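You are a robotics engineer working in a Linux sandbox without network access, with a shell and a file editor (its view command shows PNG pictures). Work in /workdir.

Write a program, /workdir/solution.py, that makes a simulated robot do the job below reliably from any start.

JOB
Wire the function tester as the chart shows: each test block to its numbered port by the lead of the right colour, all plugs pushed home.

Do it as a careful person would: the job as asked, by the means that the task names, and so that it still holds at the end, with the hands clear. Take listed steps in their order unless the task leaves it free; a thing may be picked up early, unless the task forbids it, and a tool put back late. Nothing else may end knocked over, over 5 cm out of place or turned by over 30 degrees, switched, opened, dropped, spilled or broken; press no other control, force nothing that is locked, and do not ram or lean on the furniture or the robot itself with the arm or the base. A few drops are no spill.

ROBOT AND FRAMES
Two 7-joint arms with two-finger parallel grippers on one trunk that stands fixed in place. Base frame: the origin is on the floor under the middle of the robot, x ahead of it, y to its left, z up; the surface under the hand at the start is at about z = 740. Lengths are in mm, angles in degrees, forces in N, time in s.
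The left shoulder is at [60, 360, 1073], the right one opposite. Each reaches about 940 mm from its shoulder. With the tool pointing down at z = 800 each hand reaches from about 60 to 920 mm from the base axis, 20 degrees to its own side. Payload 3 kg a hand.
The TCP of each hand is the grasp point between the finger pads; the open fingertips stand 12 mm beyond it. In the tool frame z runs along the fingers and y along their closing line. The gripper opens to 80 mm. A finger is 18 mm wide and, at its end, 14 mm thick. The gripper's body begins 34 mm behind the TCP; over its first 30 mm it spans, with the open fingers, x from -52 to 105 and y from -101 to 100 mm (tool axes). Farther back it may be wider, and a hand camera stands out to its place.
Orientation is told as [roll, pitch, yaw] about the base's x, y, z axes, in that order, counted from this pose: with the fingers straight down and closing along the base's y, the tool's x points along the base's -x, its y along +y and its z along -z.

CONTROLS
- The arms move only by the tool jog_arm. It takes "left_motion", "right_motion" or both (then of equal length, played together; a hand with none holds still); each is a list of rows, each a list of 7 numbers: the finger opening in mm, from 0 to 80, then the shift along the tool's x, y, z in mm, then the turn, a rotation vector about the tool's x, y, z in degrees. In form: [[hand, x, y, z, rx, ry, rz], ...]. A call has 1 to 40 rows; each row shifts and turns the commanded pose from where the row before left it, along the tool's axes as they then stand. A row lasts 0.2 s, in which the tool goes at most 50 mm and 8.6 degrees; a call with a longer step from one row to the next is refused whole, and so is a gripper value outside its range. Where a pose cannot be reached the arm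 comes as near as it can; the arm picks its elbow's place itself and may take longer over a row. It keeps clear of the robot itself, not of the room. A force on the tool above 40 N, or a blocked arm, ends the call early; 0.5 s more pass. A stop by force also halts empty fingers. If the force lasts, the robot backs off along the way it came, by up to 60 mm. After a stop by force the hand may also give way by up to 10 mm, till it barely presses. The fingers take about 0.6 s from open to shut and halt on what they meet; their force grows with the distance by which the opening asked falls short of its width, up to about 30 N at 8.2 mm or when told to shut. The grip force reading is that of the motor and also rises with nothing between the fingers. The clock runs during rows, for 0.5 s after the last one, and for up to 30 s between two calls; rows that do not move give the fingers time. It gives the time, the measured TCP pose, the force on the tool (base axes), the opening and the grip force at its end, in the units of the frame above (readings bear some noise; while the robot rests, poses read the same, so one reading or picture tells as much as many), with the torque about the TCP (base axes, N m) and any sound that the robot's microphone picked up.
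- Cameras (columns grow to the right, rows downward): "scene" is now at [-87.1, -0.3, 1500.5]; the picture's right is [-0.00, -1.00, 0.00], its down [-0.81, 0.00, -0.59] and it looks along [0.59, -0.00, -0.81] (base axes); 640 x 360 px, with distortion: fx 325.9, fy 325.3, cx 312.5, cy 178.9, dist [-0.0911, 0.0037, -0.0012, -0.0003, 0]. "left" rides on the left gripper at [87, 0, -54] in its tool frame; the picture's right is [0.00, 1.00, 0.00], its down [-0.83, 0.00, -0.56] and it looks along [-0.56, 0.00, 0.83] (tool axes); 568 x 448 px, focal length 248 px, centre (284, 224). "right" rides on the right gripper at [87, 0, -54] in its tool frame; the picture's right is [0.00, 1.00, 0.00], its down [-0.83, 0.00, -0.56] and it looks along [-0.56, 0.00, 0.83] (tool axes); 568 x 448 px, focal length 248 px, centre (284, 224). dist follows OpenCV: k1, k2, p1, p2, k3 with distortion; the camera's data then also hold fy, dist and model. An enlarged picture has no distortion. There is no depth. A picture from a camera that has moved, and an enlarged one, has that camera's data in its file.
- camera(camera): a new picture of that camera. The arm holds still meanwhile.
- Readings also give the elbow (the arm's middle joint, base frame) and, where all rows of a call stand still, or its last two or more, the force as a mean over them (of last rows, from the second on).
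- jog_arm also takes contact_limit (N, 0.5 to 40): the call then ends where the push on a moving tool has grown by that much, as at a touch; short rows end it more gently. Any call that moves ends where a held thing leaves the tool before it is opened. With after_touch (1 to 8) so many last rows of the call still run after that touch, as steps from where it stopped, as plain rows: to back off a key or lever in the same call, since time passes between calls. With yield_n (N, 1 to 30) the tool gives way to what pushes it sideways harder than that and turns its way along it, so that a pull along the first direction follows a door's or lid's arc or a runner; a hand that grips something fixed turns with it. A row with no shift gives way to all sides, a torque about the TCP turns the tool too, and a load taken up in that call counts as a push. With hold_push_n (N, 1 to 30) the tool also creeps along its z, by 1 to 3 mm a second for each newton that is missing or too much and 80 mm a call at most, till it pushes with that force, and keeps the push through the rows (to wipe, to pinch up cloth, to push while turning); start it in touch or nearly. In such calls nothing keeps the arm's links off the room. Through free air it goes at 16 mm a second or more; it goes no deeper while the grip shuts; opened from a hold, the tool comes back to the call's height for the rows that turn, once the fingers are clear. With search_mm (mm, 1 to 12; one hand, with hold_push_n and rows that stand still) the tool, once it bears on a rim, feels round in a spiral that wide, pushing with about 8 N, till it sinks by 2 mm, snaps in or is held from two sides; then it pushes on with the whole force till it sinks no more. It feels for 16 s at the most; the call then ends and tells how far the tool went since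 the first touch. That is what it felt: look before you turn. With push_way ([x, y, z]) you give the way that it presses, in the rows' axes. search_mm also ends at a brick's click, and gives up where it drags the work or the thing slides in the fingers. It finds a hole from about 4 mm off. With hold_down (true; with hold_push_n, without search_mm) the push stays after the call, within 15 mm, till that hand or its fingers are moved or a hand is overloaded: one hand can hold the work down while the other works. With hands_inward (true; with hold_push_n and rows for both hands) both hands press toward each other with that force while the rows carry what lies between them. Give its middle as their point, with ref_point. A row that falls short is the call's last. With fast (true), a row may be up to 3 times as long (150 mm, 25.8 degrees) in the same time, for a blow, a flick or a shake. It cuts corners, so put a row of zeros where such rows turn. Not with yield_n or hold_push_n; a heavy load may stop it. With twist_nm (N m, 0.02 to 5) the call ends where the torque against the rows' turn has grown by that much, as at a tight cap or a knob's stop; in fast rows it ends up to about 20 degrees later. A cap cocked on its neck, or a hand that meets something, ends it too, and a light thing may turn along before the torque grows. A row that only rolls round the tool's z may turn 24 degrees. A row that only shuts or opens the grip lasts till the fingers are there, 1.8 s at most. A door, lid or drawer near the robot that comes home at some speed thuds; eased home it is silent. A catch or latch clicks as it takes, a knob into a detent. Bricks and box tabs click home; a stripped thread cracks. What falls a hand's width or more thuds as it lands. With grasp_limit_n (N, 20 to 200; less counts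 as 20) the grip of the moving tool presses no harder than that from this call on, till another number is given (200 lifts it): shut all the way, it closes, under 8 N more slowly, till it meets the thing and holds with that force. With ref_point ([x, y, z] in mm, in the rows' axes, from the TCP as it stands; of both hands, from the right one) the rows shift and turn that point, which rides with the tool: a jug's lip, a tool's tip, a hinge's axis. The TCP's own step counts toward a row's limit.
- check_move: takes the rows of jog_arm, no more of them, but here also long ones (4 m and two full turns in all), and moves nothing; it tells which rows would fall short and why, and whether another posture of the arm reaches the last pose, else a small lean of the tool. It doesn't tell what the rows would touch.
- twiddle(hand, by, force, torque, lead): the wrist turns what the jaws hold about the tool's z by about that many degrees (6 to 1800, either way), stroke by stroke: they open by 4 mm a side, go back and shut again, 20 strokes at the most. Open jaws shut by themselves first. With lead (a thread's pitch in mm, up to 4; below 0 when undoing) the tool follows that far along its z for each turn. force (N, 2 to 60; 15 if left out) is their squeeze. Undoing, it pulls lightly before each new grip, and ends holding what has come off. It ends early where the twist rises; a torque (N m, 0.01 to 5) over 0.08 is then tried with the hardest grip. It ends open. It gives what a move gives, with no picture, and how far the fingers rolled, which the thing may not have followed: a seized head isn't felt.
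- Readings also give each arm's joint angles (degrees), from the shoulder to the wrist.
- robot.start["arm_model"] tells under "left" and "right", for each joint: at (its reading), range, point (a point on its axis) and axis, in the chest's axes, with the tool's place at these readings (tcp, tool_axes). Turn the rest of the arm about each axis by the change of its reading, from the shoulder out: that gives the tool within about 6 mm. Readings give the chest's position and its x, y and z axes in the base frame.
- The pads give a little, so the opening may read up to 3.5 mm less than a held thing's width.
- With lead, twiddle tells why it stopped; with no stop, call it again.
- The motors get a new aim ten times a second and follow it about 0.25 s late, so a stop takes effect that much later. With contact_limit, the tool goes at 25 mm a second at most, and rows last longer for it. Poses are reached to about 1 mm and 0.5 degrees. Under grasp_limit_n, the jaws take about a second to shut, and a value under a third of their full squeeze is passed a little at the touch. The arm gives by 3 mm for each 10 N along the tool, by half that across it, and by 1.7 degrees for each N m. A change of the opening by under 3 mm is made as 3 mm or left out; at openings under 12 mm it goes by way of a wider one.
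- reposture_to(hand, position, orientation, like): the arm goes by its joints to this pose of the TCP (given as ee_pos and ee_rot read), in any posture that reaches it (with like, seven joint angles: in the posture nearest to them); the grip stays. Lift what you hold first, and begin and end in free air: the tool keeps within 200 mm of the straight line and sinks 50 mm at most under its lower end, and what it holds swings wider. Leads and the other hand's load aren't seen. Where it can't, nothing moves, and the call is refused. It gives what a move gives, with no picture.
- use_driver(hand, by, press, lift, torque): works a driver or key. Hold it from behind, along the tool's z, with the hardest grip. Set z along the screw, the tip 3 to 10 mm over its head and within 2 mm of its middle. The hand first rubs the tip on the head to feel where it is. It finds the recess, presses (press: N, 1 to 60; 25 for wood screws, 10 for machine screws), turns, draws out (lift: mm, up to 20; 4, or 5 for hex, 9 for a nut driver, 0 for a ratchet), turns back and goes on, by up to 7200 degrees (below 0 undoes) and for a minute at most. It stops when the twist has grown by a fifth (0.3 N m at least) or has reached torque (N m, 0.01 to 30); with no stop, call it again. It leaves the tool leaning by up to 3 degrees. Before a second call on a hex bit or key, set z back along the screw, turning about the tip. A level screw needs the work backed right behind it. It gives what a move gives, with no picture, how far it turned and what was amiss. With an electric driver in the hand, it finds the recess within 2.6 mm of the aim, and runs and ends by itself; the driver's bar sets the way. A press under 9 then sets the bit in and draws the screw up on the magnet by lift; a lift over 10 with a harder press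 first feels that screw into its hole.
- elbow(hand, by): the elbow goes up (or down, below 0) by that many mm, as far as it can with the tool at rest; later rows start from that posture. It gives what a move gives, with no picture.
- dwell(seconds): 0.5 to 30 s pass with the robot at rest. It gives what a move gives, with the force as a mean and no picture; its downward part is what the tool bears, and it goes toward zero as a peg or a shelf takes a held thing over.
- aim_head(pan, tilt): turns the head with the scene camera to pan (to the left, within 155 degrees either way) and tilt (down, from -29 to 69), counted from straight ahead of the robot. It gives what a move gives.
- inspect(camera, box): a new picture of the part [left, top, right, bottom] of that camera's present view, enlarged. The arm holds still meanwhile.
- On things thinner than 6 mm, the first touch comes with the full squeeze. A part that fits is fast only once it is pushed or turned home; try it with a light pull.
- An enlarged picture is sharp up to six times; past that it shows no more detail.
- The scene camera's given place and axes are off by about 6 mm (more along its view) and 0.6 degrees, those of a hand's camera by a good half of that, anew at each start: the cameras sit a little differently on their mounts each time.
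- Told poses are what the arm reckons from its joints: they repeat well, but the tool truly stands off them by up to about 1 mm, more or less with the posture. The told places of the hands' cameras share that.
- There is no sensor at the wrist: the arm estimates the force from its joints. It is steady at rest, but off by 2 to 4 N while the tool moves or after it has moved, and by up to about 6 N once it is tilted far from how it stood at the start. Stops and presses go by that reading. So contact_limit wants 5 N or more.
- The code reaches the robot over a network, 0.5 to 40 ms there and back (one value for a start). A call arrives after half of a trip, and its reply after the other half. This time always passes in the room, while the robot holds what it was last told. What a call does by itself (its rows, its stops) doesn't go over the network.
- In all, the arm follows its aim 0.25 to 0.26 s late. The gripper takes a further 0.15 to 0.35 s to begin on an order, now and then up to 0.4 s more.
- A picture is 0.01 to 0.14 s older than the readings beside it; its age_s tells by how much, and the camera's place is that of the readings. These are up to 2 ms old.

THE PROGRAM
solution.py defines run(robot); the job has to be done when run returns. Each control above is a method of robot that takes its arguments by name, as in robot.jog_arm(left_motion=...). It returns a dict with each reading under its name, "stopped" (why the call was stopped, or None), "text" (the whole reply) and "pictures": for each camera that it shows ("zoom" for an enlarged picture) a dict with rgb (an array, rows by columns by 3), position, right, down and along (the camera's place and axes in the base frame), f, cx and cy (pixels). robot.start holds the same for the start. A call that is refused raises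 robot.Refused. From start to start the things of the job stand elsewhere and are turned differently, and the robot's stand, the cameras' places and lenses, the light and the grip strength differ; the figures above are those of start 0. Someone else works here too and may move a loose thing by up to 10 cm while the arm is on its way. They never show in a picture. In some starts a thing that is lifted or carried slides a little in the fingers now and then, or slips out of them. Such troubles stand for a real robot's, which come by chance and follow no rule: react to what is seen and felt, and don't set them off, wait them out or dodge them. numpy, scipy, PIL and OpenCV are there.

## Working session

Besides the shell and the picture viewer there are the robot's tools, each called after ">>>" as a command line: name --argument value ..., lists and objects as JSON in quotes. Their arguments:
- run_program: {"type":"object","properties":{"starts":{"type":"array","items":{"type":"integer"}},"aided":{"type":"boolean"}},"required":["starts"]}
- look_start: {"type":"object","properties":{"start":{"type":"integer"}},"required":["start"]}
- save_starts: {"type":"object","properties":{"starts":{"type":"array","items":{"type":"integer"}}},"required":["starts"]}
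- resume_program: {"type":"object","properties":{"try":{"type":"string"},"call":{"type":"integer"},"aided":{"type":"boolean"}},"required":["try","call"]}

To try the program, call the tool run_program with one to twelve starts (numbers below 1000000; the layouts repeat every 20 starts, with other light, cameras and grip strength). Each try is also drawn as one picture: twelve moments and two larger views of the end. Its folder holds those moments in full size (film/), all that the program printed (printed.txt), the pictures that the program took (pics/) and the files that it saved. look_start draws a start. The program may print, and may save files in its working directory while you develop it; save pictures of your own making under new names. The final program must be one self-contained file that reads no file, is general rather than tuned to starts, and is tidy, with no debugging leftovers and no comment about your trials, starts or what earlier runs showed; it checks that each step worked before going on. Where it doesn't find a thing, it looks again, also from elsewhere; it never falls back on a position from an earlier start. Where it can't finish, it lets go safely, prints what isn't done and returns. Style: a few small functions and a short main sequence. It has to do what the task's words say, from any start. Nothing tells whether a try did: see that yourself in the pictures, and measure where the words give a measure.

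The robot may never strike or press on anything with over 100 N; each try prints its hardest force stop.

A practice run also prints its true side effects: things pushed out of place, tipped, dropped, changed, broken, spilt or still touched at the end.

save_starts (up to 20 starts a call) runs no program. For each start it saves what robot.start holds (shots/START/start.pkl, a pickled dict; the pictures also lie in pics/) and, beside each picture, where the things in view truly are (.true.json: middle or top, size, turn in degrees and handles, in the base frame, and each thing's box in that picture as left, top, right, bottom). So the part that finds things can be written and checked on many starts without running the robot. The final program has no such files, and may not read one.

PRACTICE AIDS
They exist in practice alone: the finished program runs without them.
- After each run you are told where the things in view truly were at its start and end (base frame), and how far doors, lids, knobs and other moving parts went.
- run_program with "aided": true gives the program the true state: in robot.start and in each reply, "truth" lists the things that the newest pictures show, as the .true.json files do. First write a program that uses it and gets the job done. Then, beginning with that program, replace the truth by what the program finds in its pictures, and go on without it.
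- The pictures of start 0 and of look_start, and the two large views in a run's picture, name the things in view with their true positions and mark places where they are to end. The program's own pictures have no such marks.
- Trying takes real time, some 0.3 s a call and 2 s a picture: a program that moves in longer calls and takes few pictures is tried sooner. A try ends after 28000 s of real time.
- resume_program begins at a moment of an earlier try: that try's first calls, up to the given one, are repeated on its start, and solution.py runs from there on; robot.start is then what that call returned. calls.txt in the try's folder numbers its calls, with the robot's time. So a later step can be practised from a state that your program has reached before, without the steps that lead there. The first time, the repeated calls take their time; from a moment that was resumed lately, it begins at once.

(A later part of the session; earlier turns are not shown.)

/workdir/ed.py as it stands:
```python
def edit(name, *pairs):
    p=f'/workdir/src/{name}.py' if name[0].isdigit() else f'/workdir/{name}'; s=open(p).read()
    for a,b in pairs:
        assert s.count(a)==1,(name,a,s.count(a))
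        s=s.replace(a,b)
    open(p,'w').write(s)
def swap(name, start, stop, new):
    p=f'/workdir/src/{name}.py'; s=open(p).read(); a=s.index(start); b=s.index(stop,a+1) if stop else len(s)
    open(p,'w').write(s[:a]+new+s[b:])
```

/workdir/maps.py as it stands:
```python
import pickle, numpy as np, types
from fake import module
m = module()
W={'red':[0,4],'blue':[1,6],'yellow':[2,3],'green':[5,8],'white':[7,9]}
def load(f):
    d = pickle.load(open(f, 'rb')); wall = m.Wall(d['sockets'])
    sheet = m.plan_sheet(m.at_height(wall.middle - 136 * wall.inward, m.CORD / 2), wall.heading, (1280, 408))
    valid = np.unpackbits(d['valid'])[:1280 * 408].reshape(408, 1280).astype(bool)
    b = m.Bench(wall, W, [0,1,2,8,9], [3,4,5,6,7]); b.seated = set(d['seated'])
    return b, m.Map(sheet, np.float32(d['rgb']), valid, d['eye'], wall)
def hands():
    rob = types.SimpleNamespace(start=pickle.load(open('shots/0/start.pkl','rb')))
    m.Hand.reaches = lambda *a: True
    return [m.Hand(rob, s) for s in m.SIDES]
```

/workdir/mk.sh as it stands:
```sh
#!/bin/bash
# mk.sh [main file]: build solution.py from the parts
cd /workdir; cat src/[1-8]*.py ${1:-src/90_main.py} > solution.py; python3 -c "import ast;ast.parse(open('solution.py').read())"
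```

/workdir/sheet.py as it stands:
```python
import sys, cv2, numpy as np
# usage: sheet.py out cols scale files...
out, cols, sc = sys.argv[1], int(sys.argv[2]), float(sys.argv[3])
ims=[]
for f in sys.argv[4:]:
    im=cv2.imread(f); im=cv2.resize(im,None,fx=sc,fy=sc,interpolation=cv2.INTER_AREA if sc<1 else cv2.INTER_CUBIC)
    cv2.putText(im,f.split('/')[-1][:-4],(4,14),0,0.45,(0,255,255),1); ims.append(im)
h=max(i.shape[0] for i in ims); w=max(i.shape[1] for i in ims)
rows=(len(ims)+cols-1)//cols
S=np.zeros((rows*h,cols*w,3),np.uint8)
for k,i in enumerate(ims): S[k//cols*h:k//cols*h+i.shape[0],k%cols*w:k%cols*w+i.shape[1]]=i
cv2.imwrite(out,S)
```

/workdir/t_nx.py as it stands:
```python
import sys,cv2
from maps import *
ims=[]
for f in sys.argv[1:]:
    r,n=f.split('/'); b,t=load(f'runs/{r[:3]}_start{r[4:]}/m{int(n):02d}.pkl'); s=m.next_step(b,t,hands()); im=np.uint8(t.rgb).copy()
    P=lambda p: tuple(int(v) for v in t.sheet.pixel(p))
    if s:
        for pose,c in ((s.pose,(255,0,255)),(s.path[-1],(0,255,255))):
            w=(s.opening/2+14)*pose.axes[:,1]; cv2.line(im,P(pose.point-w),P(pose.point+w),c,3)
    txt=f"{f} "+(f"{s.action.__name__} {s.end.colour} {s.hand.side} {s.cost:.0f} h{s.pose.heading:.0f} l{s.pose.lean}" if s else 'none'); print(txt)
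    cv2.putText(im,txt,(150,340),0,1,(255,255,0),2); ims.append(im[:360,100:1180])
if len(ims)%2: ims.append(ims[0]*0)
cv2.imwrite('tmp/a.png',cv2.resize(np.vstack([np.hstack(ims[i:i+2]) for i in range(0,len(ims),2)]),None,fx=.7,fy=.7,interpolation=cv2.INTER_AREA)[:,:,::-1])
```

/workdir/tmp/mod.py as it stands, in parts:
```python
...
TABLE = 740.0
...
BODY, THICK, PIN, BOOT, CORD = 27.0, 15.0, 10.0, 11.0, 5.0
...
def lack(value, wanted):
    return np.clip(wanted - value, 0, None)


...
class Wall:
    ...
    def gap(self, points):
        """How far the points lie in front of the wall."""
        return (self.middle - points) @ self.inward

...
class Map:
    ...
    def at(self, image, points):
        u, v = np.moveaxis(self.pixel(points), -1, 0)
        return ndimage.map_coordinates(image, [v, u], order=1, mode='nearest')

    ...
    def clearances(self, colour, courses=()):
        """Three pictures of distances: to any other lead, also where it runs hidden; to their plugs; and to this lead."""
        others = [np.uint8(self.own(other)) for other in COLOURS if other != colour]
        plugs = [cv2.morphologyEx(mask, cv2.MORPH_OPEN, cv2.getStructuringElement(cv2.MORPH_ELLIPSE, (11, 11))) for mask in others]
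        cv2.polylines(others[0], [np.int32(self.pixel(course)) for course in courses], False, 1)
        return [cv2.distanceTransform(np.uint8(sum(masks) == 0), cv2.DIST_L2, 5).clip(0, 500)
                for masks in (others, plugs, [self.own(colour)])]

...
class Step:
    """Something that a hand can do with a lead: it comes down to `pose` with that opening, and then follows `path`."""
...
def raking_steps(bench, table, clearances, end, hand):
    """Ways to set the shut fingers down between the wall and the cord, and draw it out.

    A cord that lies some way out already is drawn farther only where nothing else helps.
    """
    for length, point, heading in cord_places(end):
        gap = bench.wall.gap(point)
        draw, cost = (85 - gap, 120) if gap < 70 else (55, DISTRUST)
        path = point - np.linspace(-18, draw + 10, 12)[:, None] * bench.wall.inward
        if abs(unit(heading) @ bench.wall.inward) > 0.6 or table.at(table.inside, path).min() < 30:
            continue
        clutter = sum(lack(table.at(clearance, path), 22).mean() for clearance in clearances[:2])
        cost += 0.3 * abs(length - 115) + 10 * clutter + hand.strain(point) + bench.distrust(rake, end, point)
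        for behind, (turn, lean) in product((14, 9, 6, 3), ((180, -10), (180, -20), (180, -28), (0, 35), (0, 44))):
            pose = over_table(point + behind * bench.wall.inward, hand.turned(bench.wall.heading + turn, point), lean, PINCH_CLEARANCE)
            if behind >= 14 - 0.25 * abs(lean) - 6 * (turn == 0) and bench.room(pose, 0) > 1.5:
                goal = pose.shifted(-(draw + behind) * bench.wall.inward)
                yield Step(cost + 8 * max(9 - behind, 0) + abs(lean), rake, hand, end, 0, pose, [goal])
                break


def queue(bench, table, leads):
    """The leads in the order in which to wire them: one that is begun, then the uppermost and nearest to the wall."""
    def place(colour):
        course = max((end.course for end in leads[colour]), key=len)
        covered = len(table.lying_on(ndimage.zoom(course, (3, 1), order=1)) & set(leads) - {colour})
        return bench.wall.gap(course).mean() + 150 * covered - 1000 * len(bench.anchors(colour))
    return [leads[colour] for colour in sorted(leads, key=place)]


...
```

```bash
cd /workdir; python3 sheet.py tmp/a.png 2 0.58 runs/029_start752/m0[12].jpg runs/029_start751/m0[789].jpg runs/029_start751/m10.jpg runs/029_start740/m2[12].jpg; awk '/^STEP 7/,/^STEP 8/' runs/029_start751/log.txt | cut -c1-200 | head -14;  awk '/^STEP 9/,/^STEP 10/' runs/029_start751/log.txt | cut -c1-200 | tail -12| head -7; awk '/^STEP 21/,/^STEP 22/' runs/029_start740/log.txt | cut -c1-200 | grep -B2 -A1 "thud\|STEP 21"
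```

```text
STEP 7 plug_in yellow 2 left cost 123 open 20 [388.9 -40.1  19.9] 11 15.0 -> [506.3 315.6  48. ] 0 L 375 gap 134 0.6s
   310s l 18  [386.9  65.1 179.9] 42 12 w 19.7 F [-2.   0.9  0.4] [ 27  -3  16 148 -19  36 -77]  
   312s l 6  [388.5 -40.2  88.8] 11 15 w 19.7 F [-2.3 -0.4  0.2] [ 34  20  15 134 -47  25 -77]  
   313s l 1 {'contact_limit': 7} [388.2 -38.6  64.9] 14 15 w 19.7 F [-0.1  0.8  0.4] [ 36  23  13 133 -49  24 -72]  
   315s l 1 {'contact_limit': 7} [388.2 -38.7  32.7] 15 15 w 19.7 F [ 0.2 -0.8  2.1] [ 38  28   9 131 -55  22 -66]  
   318s l 9 {'contact_limit': 7} [387.6 -39.3  20.1] 15 15 w 19.7 F [-1.   0.6  1.7] [ 39  30   8 130 -57  21 -64]  
   319s l 3  [387.6 -39.3  20. ] 14 15 w 14.3 F [-2.   0.6 -0.2] [ 39  30   8 130 -57  21 -64]  HELD y 3.4 -0.5 -12.0 t92
   326s l 5 {'contact_limit': 7} [390.4 -39.  166.3] 12 15 w 13.9 F [ 2.1 -1.5 -3.8] [ 29   9  21 136 -32  32 -88] stopped in row 5 (left hand): changed by as much as was aske HELD y 2.5 -0.6 -12.3 t9
   327s l 1 {'contact_limit': 7} [389.9 -39.4 179.2] 12 15 w 13.9 F [-2.   0.3 -0.5] [ 29   7  22 136 -30  33 -91] stopped in row 1 (left hand): changed by as much as was aske heard: pop, thud HELD y 
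   329s l 1 {'contact_limit': 7} [387.8 -40.6 199.6] 11 15 w 13.9 F [-2.  -1.   0.5] [ 29   4  23 136 -26  35 -95]  HELD y 3.3 -0.0 -11.6 t92
   339s l 7 {'contact_limit': 7} [390.7 101.6 399.4] 0 35 w 13.9 F [ 1.6  0.3 -0.5] [  31  -39   11  153  -23   40 -122]  HELD y 7.3 -0.6 -10.4 t112
   341s l 2 {'contact_limit': 7} [398.4  61.  400.2] 0 35 w 13.9 F [-1.   0.  -1.3] [  30  -32   15  147  -24   40 -118]  HELD y 6.6 0.0 -10.2 t112
   358s l 11 {'contact_limit': 7} [452.9 317.1  91.6] 0 15 w 13.9 F [-1.3  0.1 -0.3] [   1    8   -8  157  -69   -2 -116]  HELD y 3.1 -0.1 -11.6 t92
  FIT y 5.0 -12.3 t90.4 roll 0
   427s r 9 {'contact_limit': 7} [257.2 -37.6  13.4] -150 0 w 13.9 F [-1.3  0.4  0.8] [ 61  20   0 156   8   2  22]  
   429s r 3  [257.2 -37.6  13.4] -150 0 w 2.4 F [-1.4  0.3  0.9] [ 61  20   0 156   8   2  22]  
   432s r 2 {'contact_limit': 7} [261.3 -40.8  90.1] -150 0 w 2.4 F [-0.7 -0.2  0.2] [ 68   3 -10 159   1  16  27]  
   438s r 7 {'contact_limit': 7} [ 359.  -142.4   90. ] -101 0 w 0.0 F [-1.1  0.5  0.1] [ 51   3 -14 161   3  15 -45]  
>>> Trying otherwise: the right hand does not hold what it should.
   440s r 3  [ 359.2 -142.6   90. ] -101 0 w 27.9 F [-0.8  0.4  0.1] [ 51   3 -14 161   3  15 -45]  
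   441s r 2  [ 359.5 -142.6  114.8] -101 0 w 27.9 F [-1.3  0.9  0.6] [ 51  -2 -15 161  -1  20 -42]  
STEP 21 lay_out red - left cost 1107 open 14 [386.2 124.9  13. ] 101 0 -> [357.1 124.2  16. ] 90 L 555 gap 135 9.8s
   1000s l 14  [386.  127.1  86.5] 101 0 w 14.1 F [-1.2  0.5  2.5] [ 33   7   1 155  -2  17 -42]  
--
   1028s l 3  [357.7 124.6  40.6] 90 0 w 79.9 F [-2.  -1.9  2.5] [ 34  14   2 158  -6   7 -47]  
   1030s l 6  [357.7 125.1 149.5] 90 0 w 79.9 F [-0.2 -0.2 -1.3] [ 31  -8   7 160   2  27 -53]  
   1033s l 13  [379.7 539.2 321.1] 180 0 w 79.9 F [-0.3  0.   1.4] [-15 -32 -12 151  -7  61 -22]  heard: thud 
  empty [0, 4] GAPS {1: 12.7, 2: 12.9, 3: 13.1, 5: 13.3, 6: 14.3, 7: 13.4, 8: 13.7, 9: 13.9}
```

View /workdir/tmp/a.png

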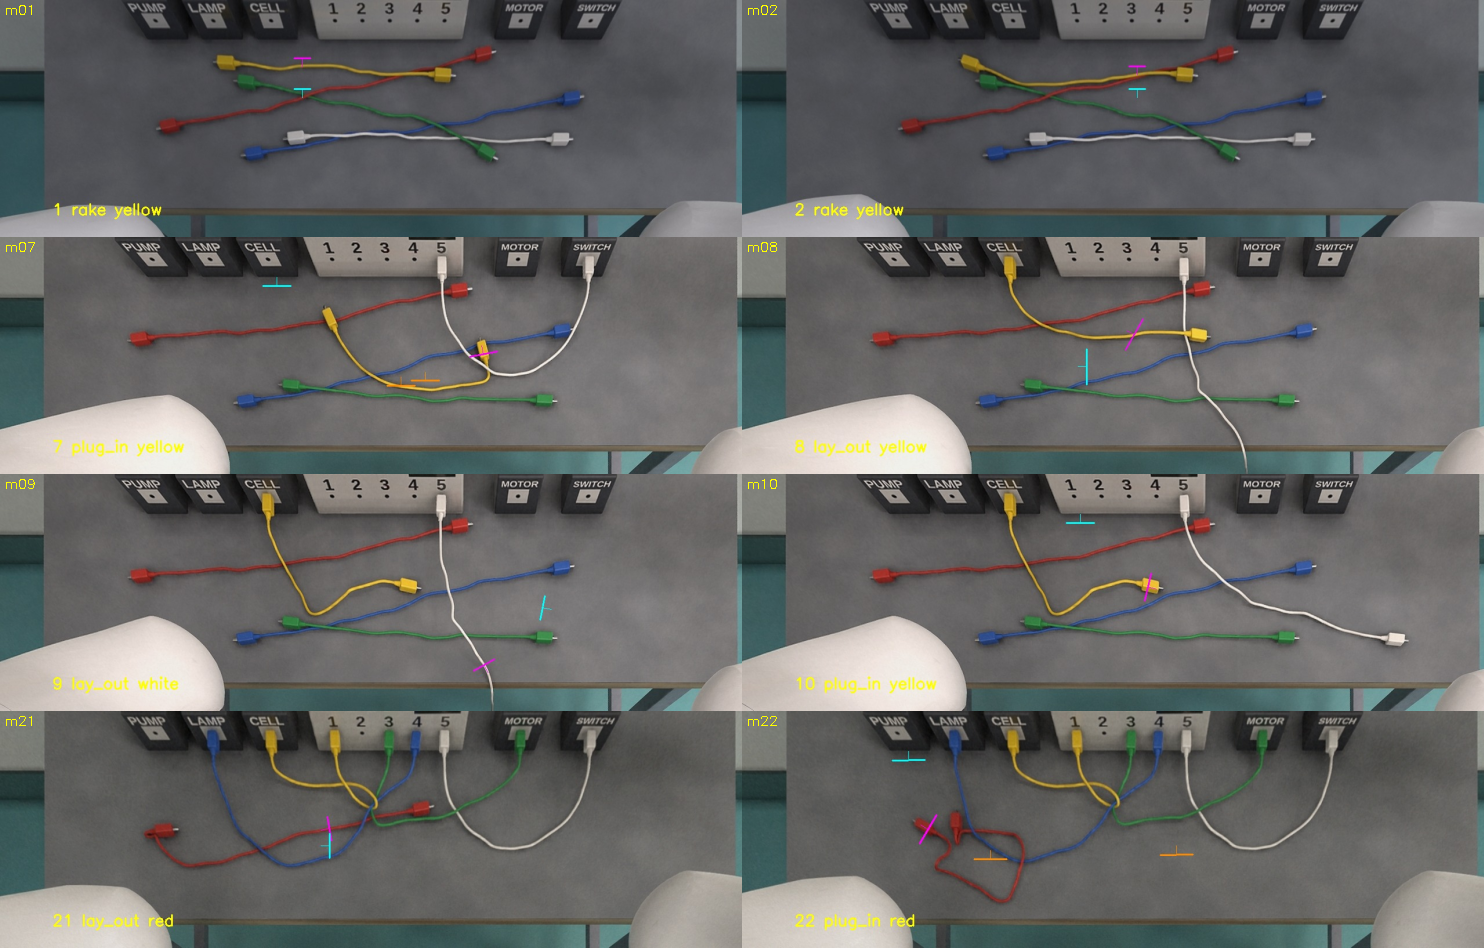

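```bash
cd /workdir; R=runs/029_start; python3 sheet.py tmp/a.png 2 0.58 ${R}740/m0[345].jpg ${R}740/m11.jpg ${R}760/m06.jpg ${R}742/m0[56].jpg ${R}749/m06.jpg ${R}759/m05.jpg ${R}751/m0[456].jpg
```

```text
(no output)
```

View /workdir/tmp/a.png

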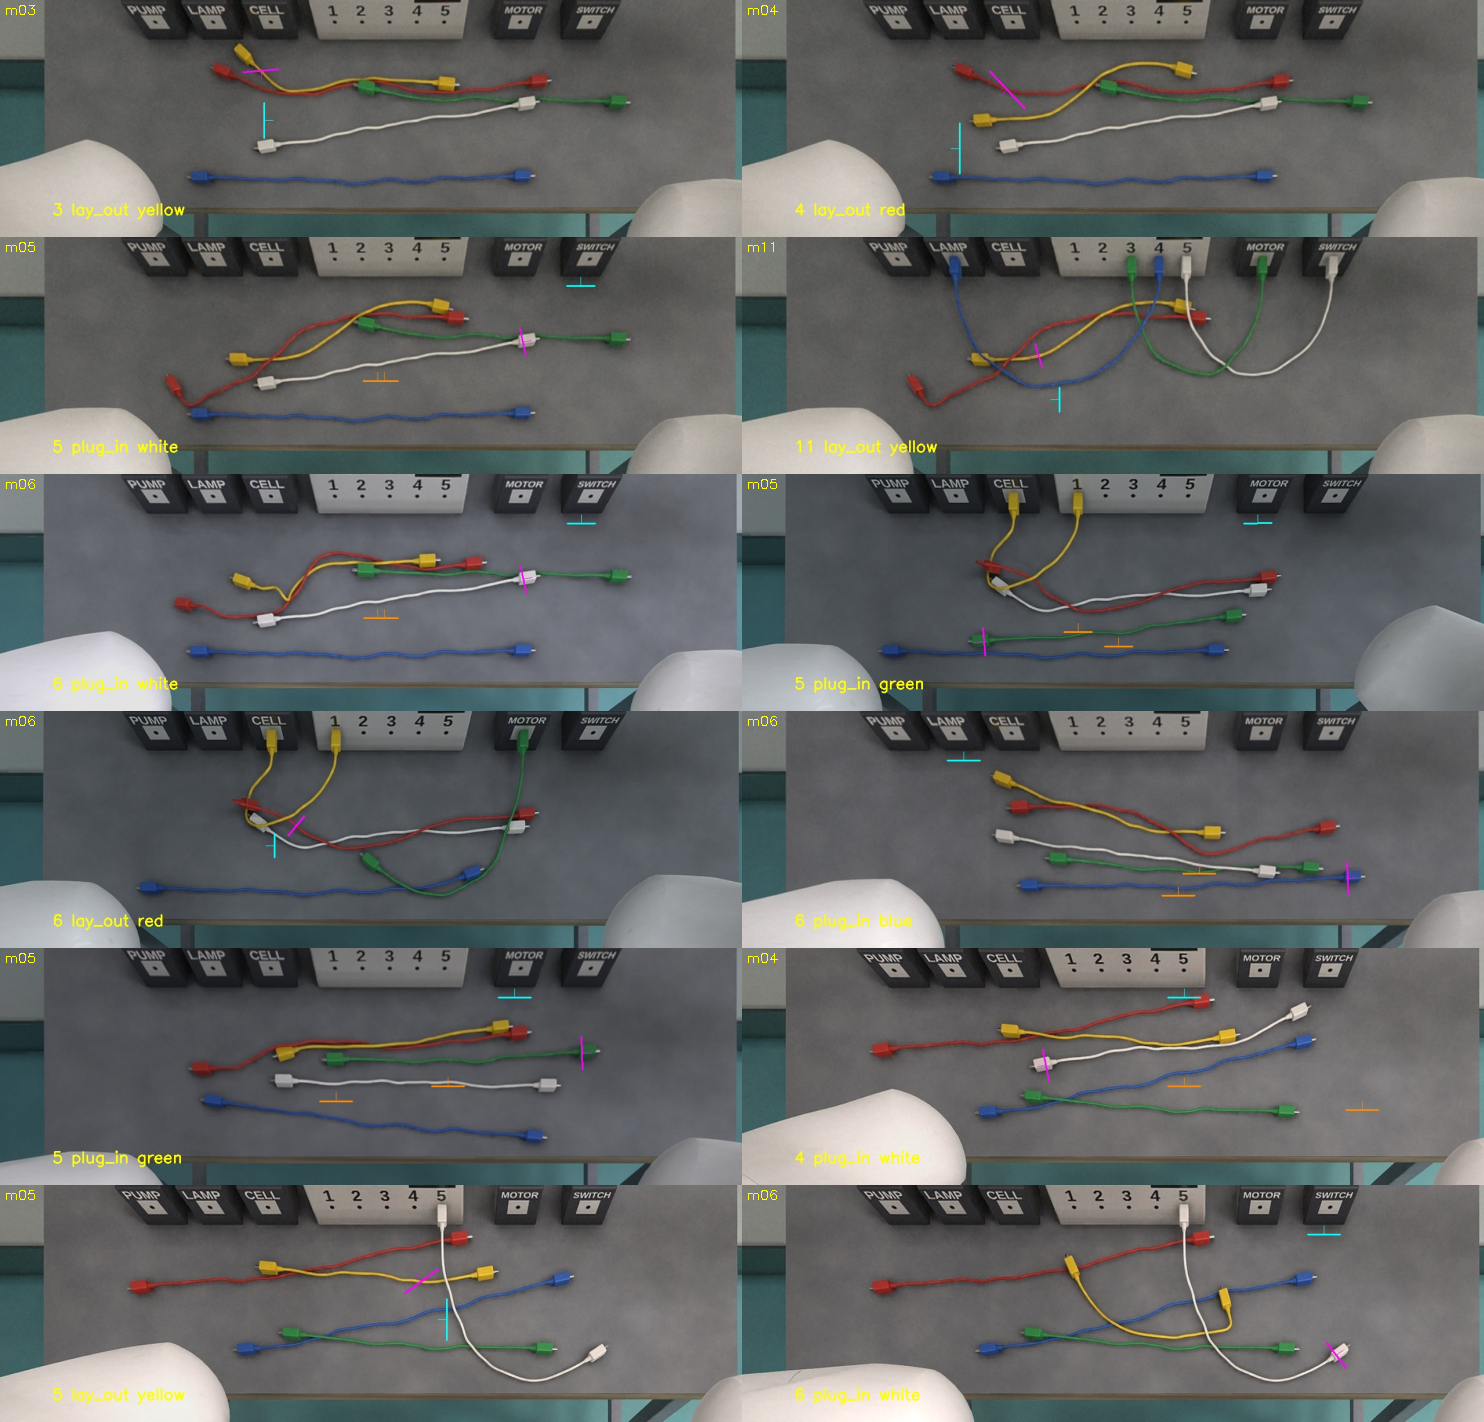

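```bash
cd /workdir; python3 - <<'E'
from ed import *
edit('70_plan',("bench.wall.gap(course).mean() + 150 * covered","bench.wall.gap(course).mean() + 45 * covered"),
('''one that is begun, then the uppermost and nearest to the wall."""''','''one that is begun, then the nearest to the wall and uppermost."""'''),
('''                yield Step(cost + 8 * max(9 - behind, 0) + abs(lean), rake, hand, end, 0, pose, [goal])
''','''                lens = np.linspace(pose.point, goal.point, 8) + pose.axes @ hand.LENS
                grazing = (lens[0, 2] < TABLE + 2 * THICK) * lack(table.at(clearances[1], lens).min(), 22)
                yield Step(cost + 8 * (lack(behind, 9) + grazing) + abs(lean), rake, hand, end, 0, pose, [goal])
'''))
E
./mk.sh; python3 t_nx.py 029_740/5 029_760/6 029_749/6 029_759/5 029_752/1 025_708/1 025_713/1 026_732/1 029_751/4 025_709/6
```

```text
029_740/5 plug_in yellow left 123 h88 l15.0
029_760/6 plug_in white right 83 h-78 l15.0
029_749/6 plug_in yellow right 155 h-93 l15.0
029_759/5 plug_in green right 103 h-88 l15.0
029_752/1 rake yellow left 272 h180 l-20
025_708/1 rake yellow right 269 h-180 l-10
025_713/1 rake yellow left 238 h-0 l35
026_732/1 rake yellow left 291 h180 l-28
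029_751/4 plug_in white left 156 h100 l15.0
025_709/6 plug_in yellow right 155 h-90 l15.0
```

View /workdir/tmp/a.png

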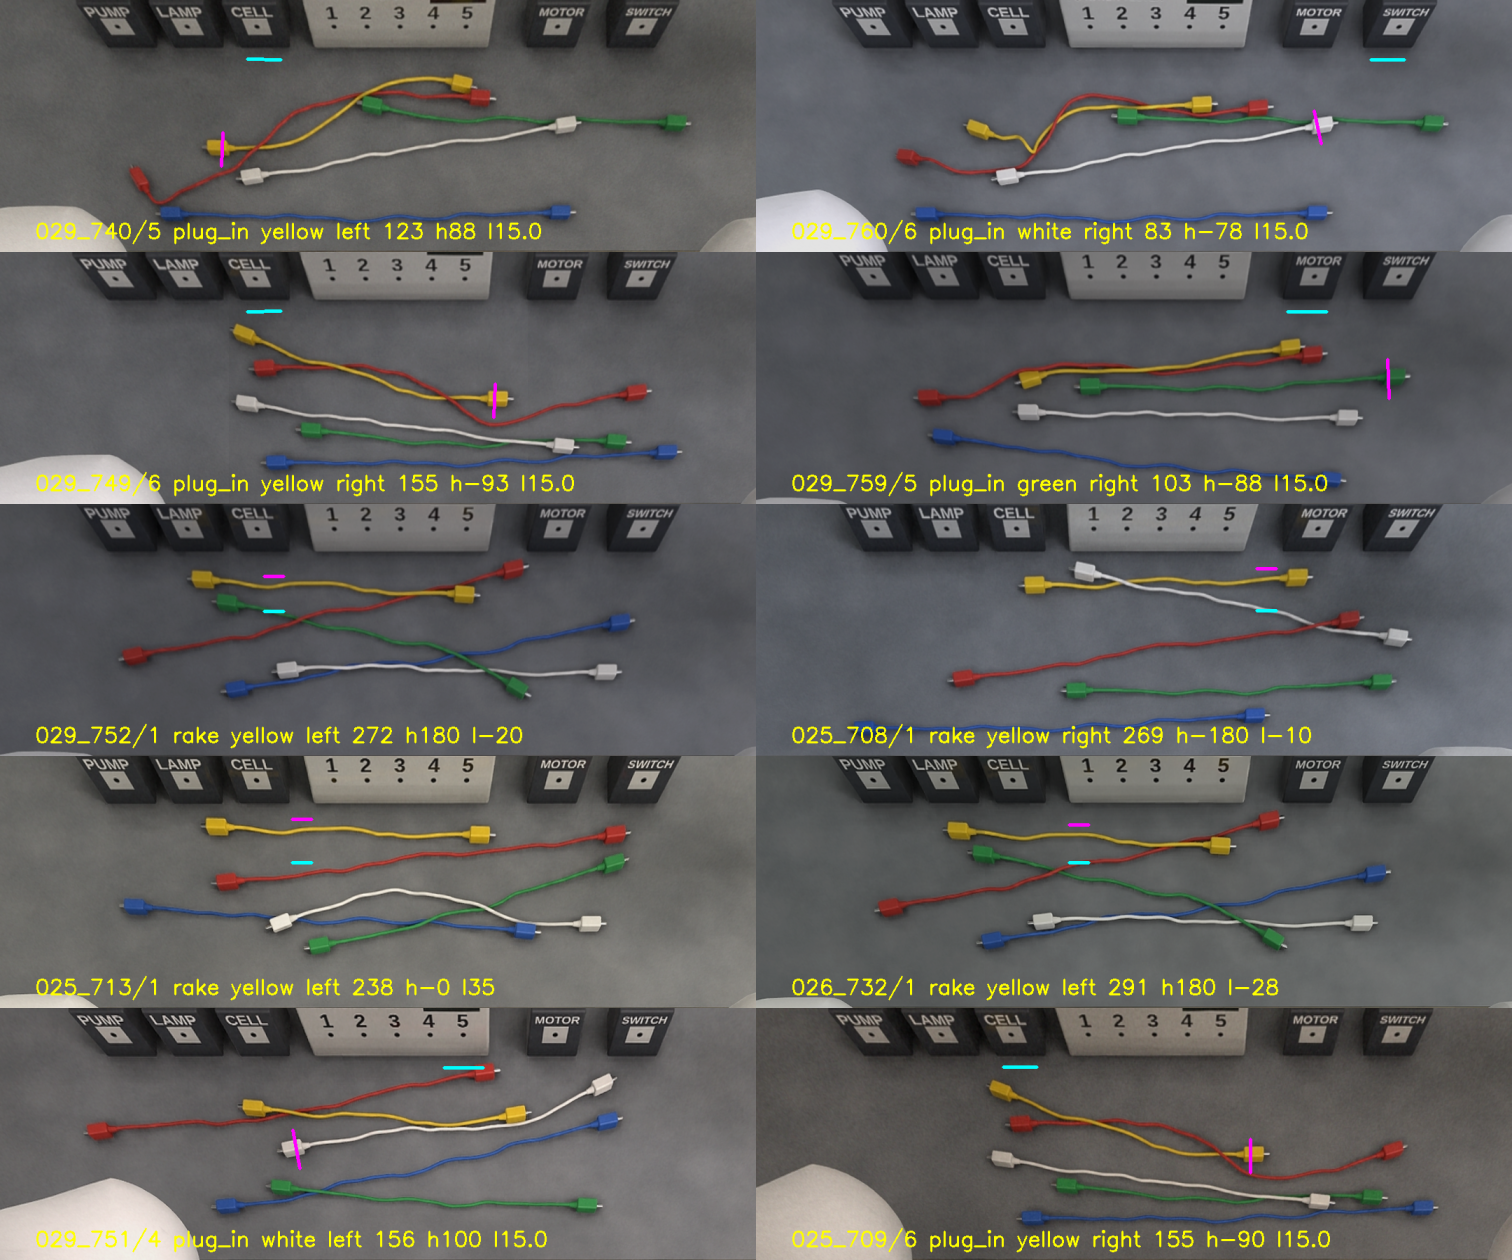

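```bash
cd /workdir; sed -i 's/mean() + 45 \* covered/mean() + 30 * covered/' src/70_plan.py; ./mkd.sh; grep -n "30 \* covered" solution.py
```

```text
1017:        return bench.wall.gap(course).mean() + 30 * covered - 1000 * len(bench.anchors(colour))
```

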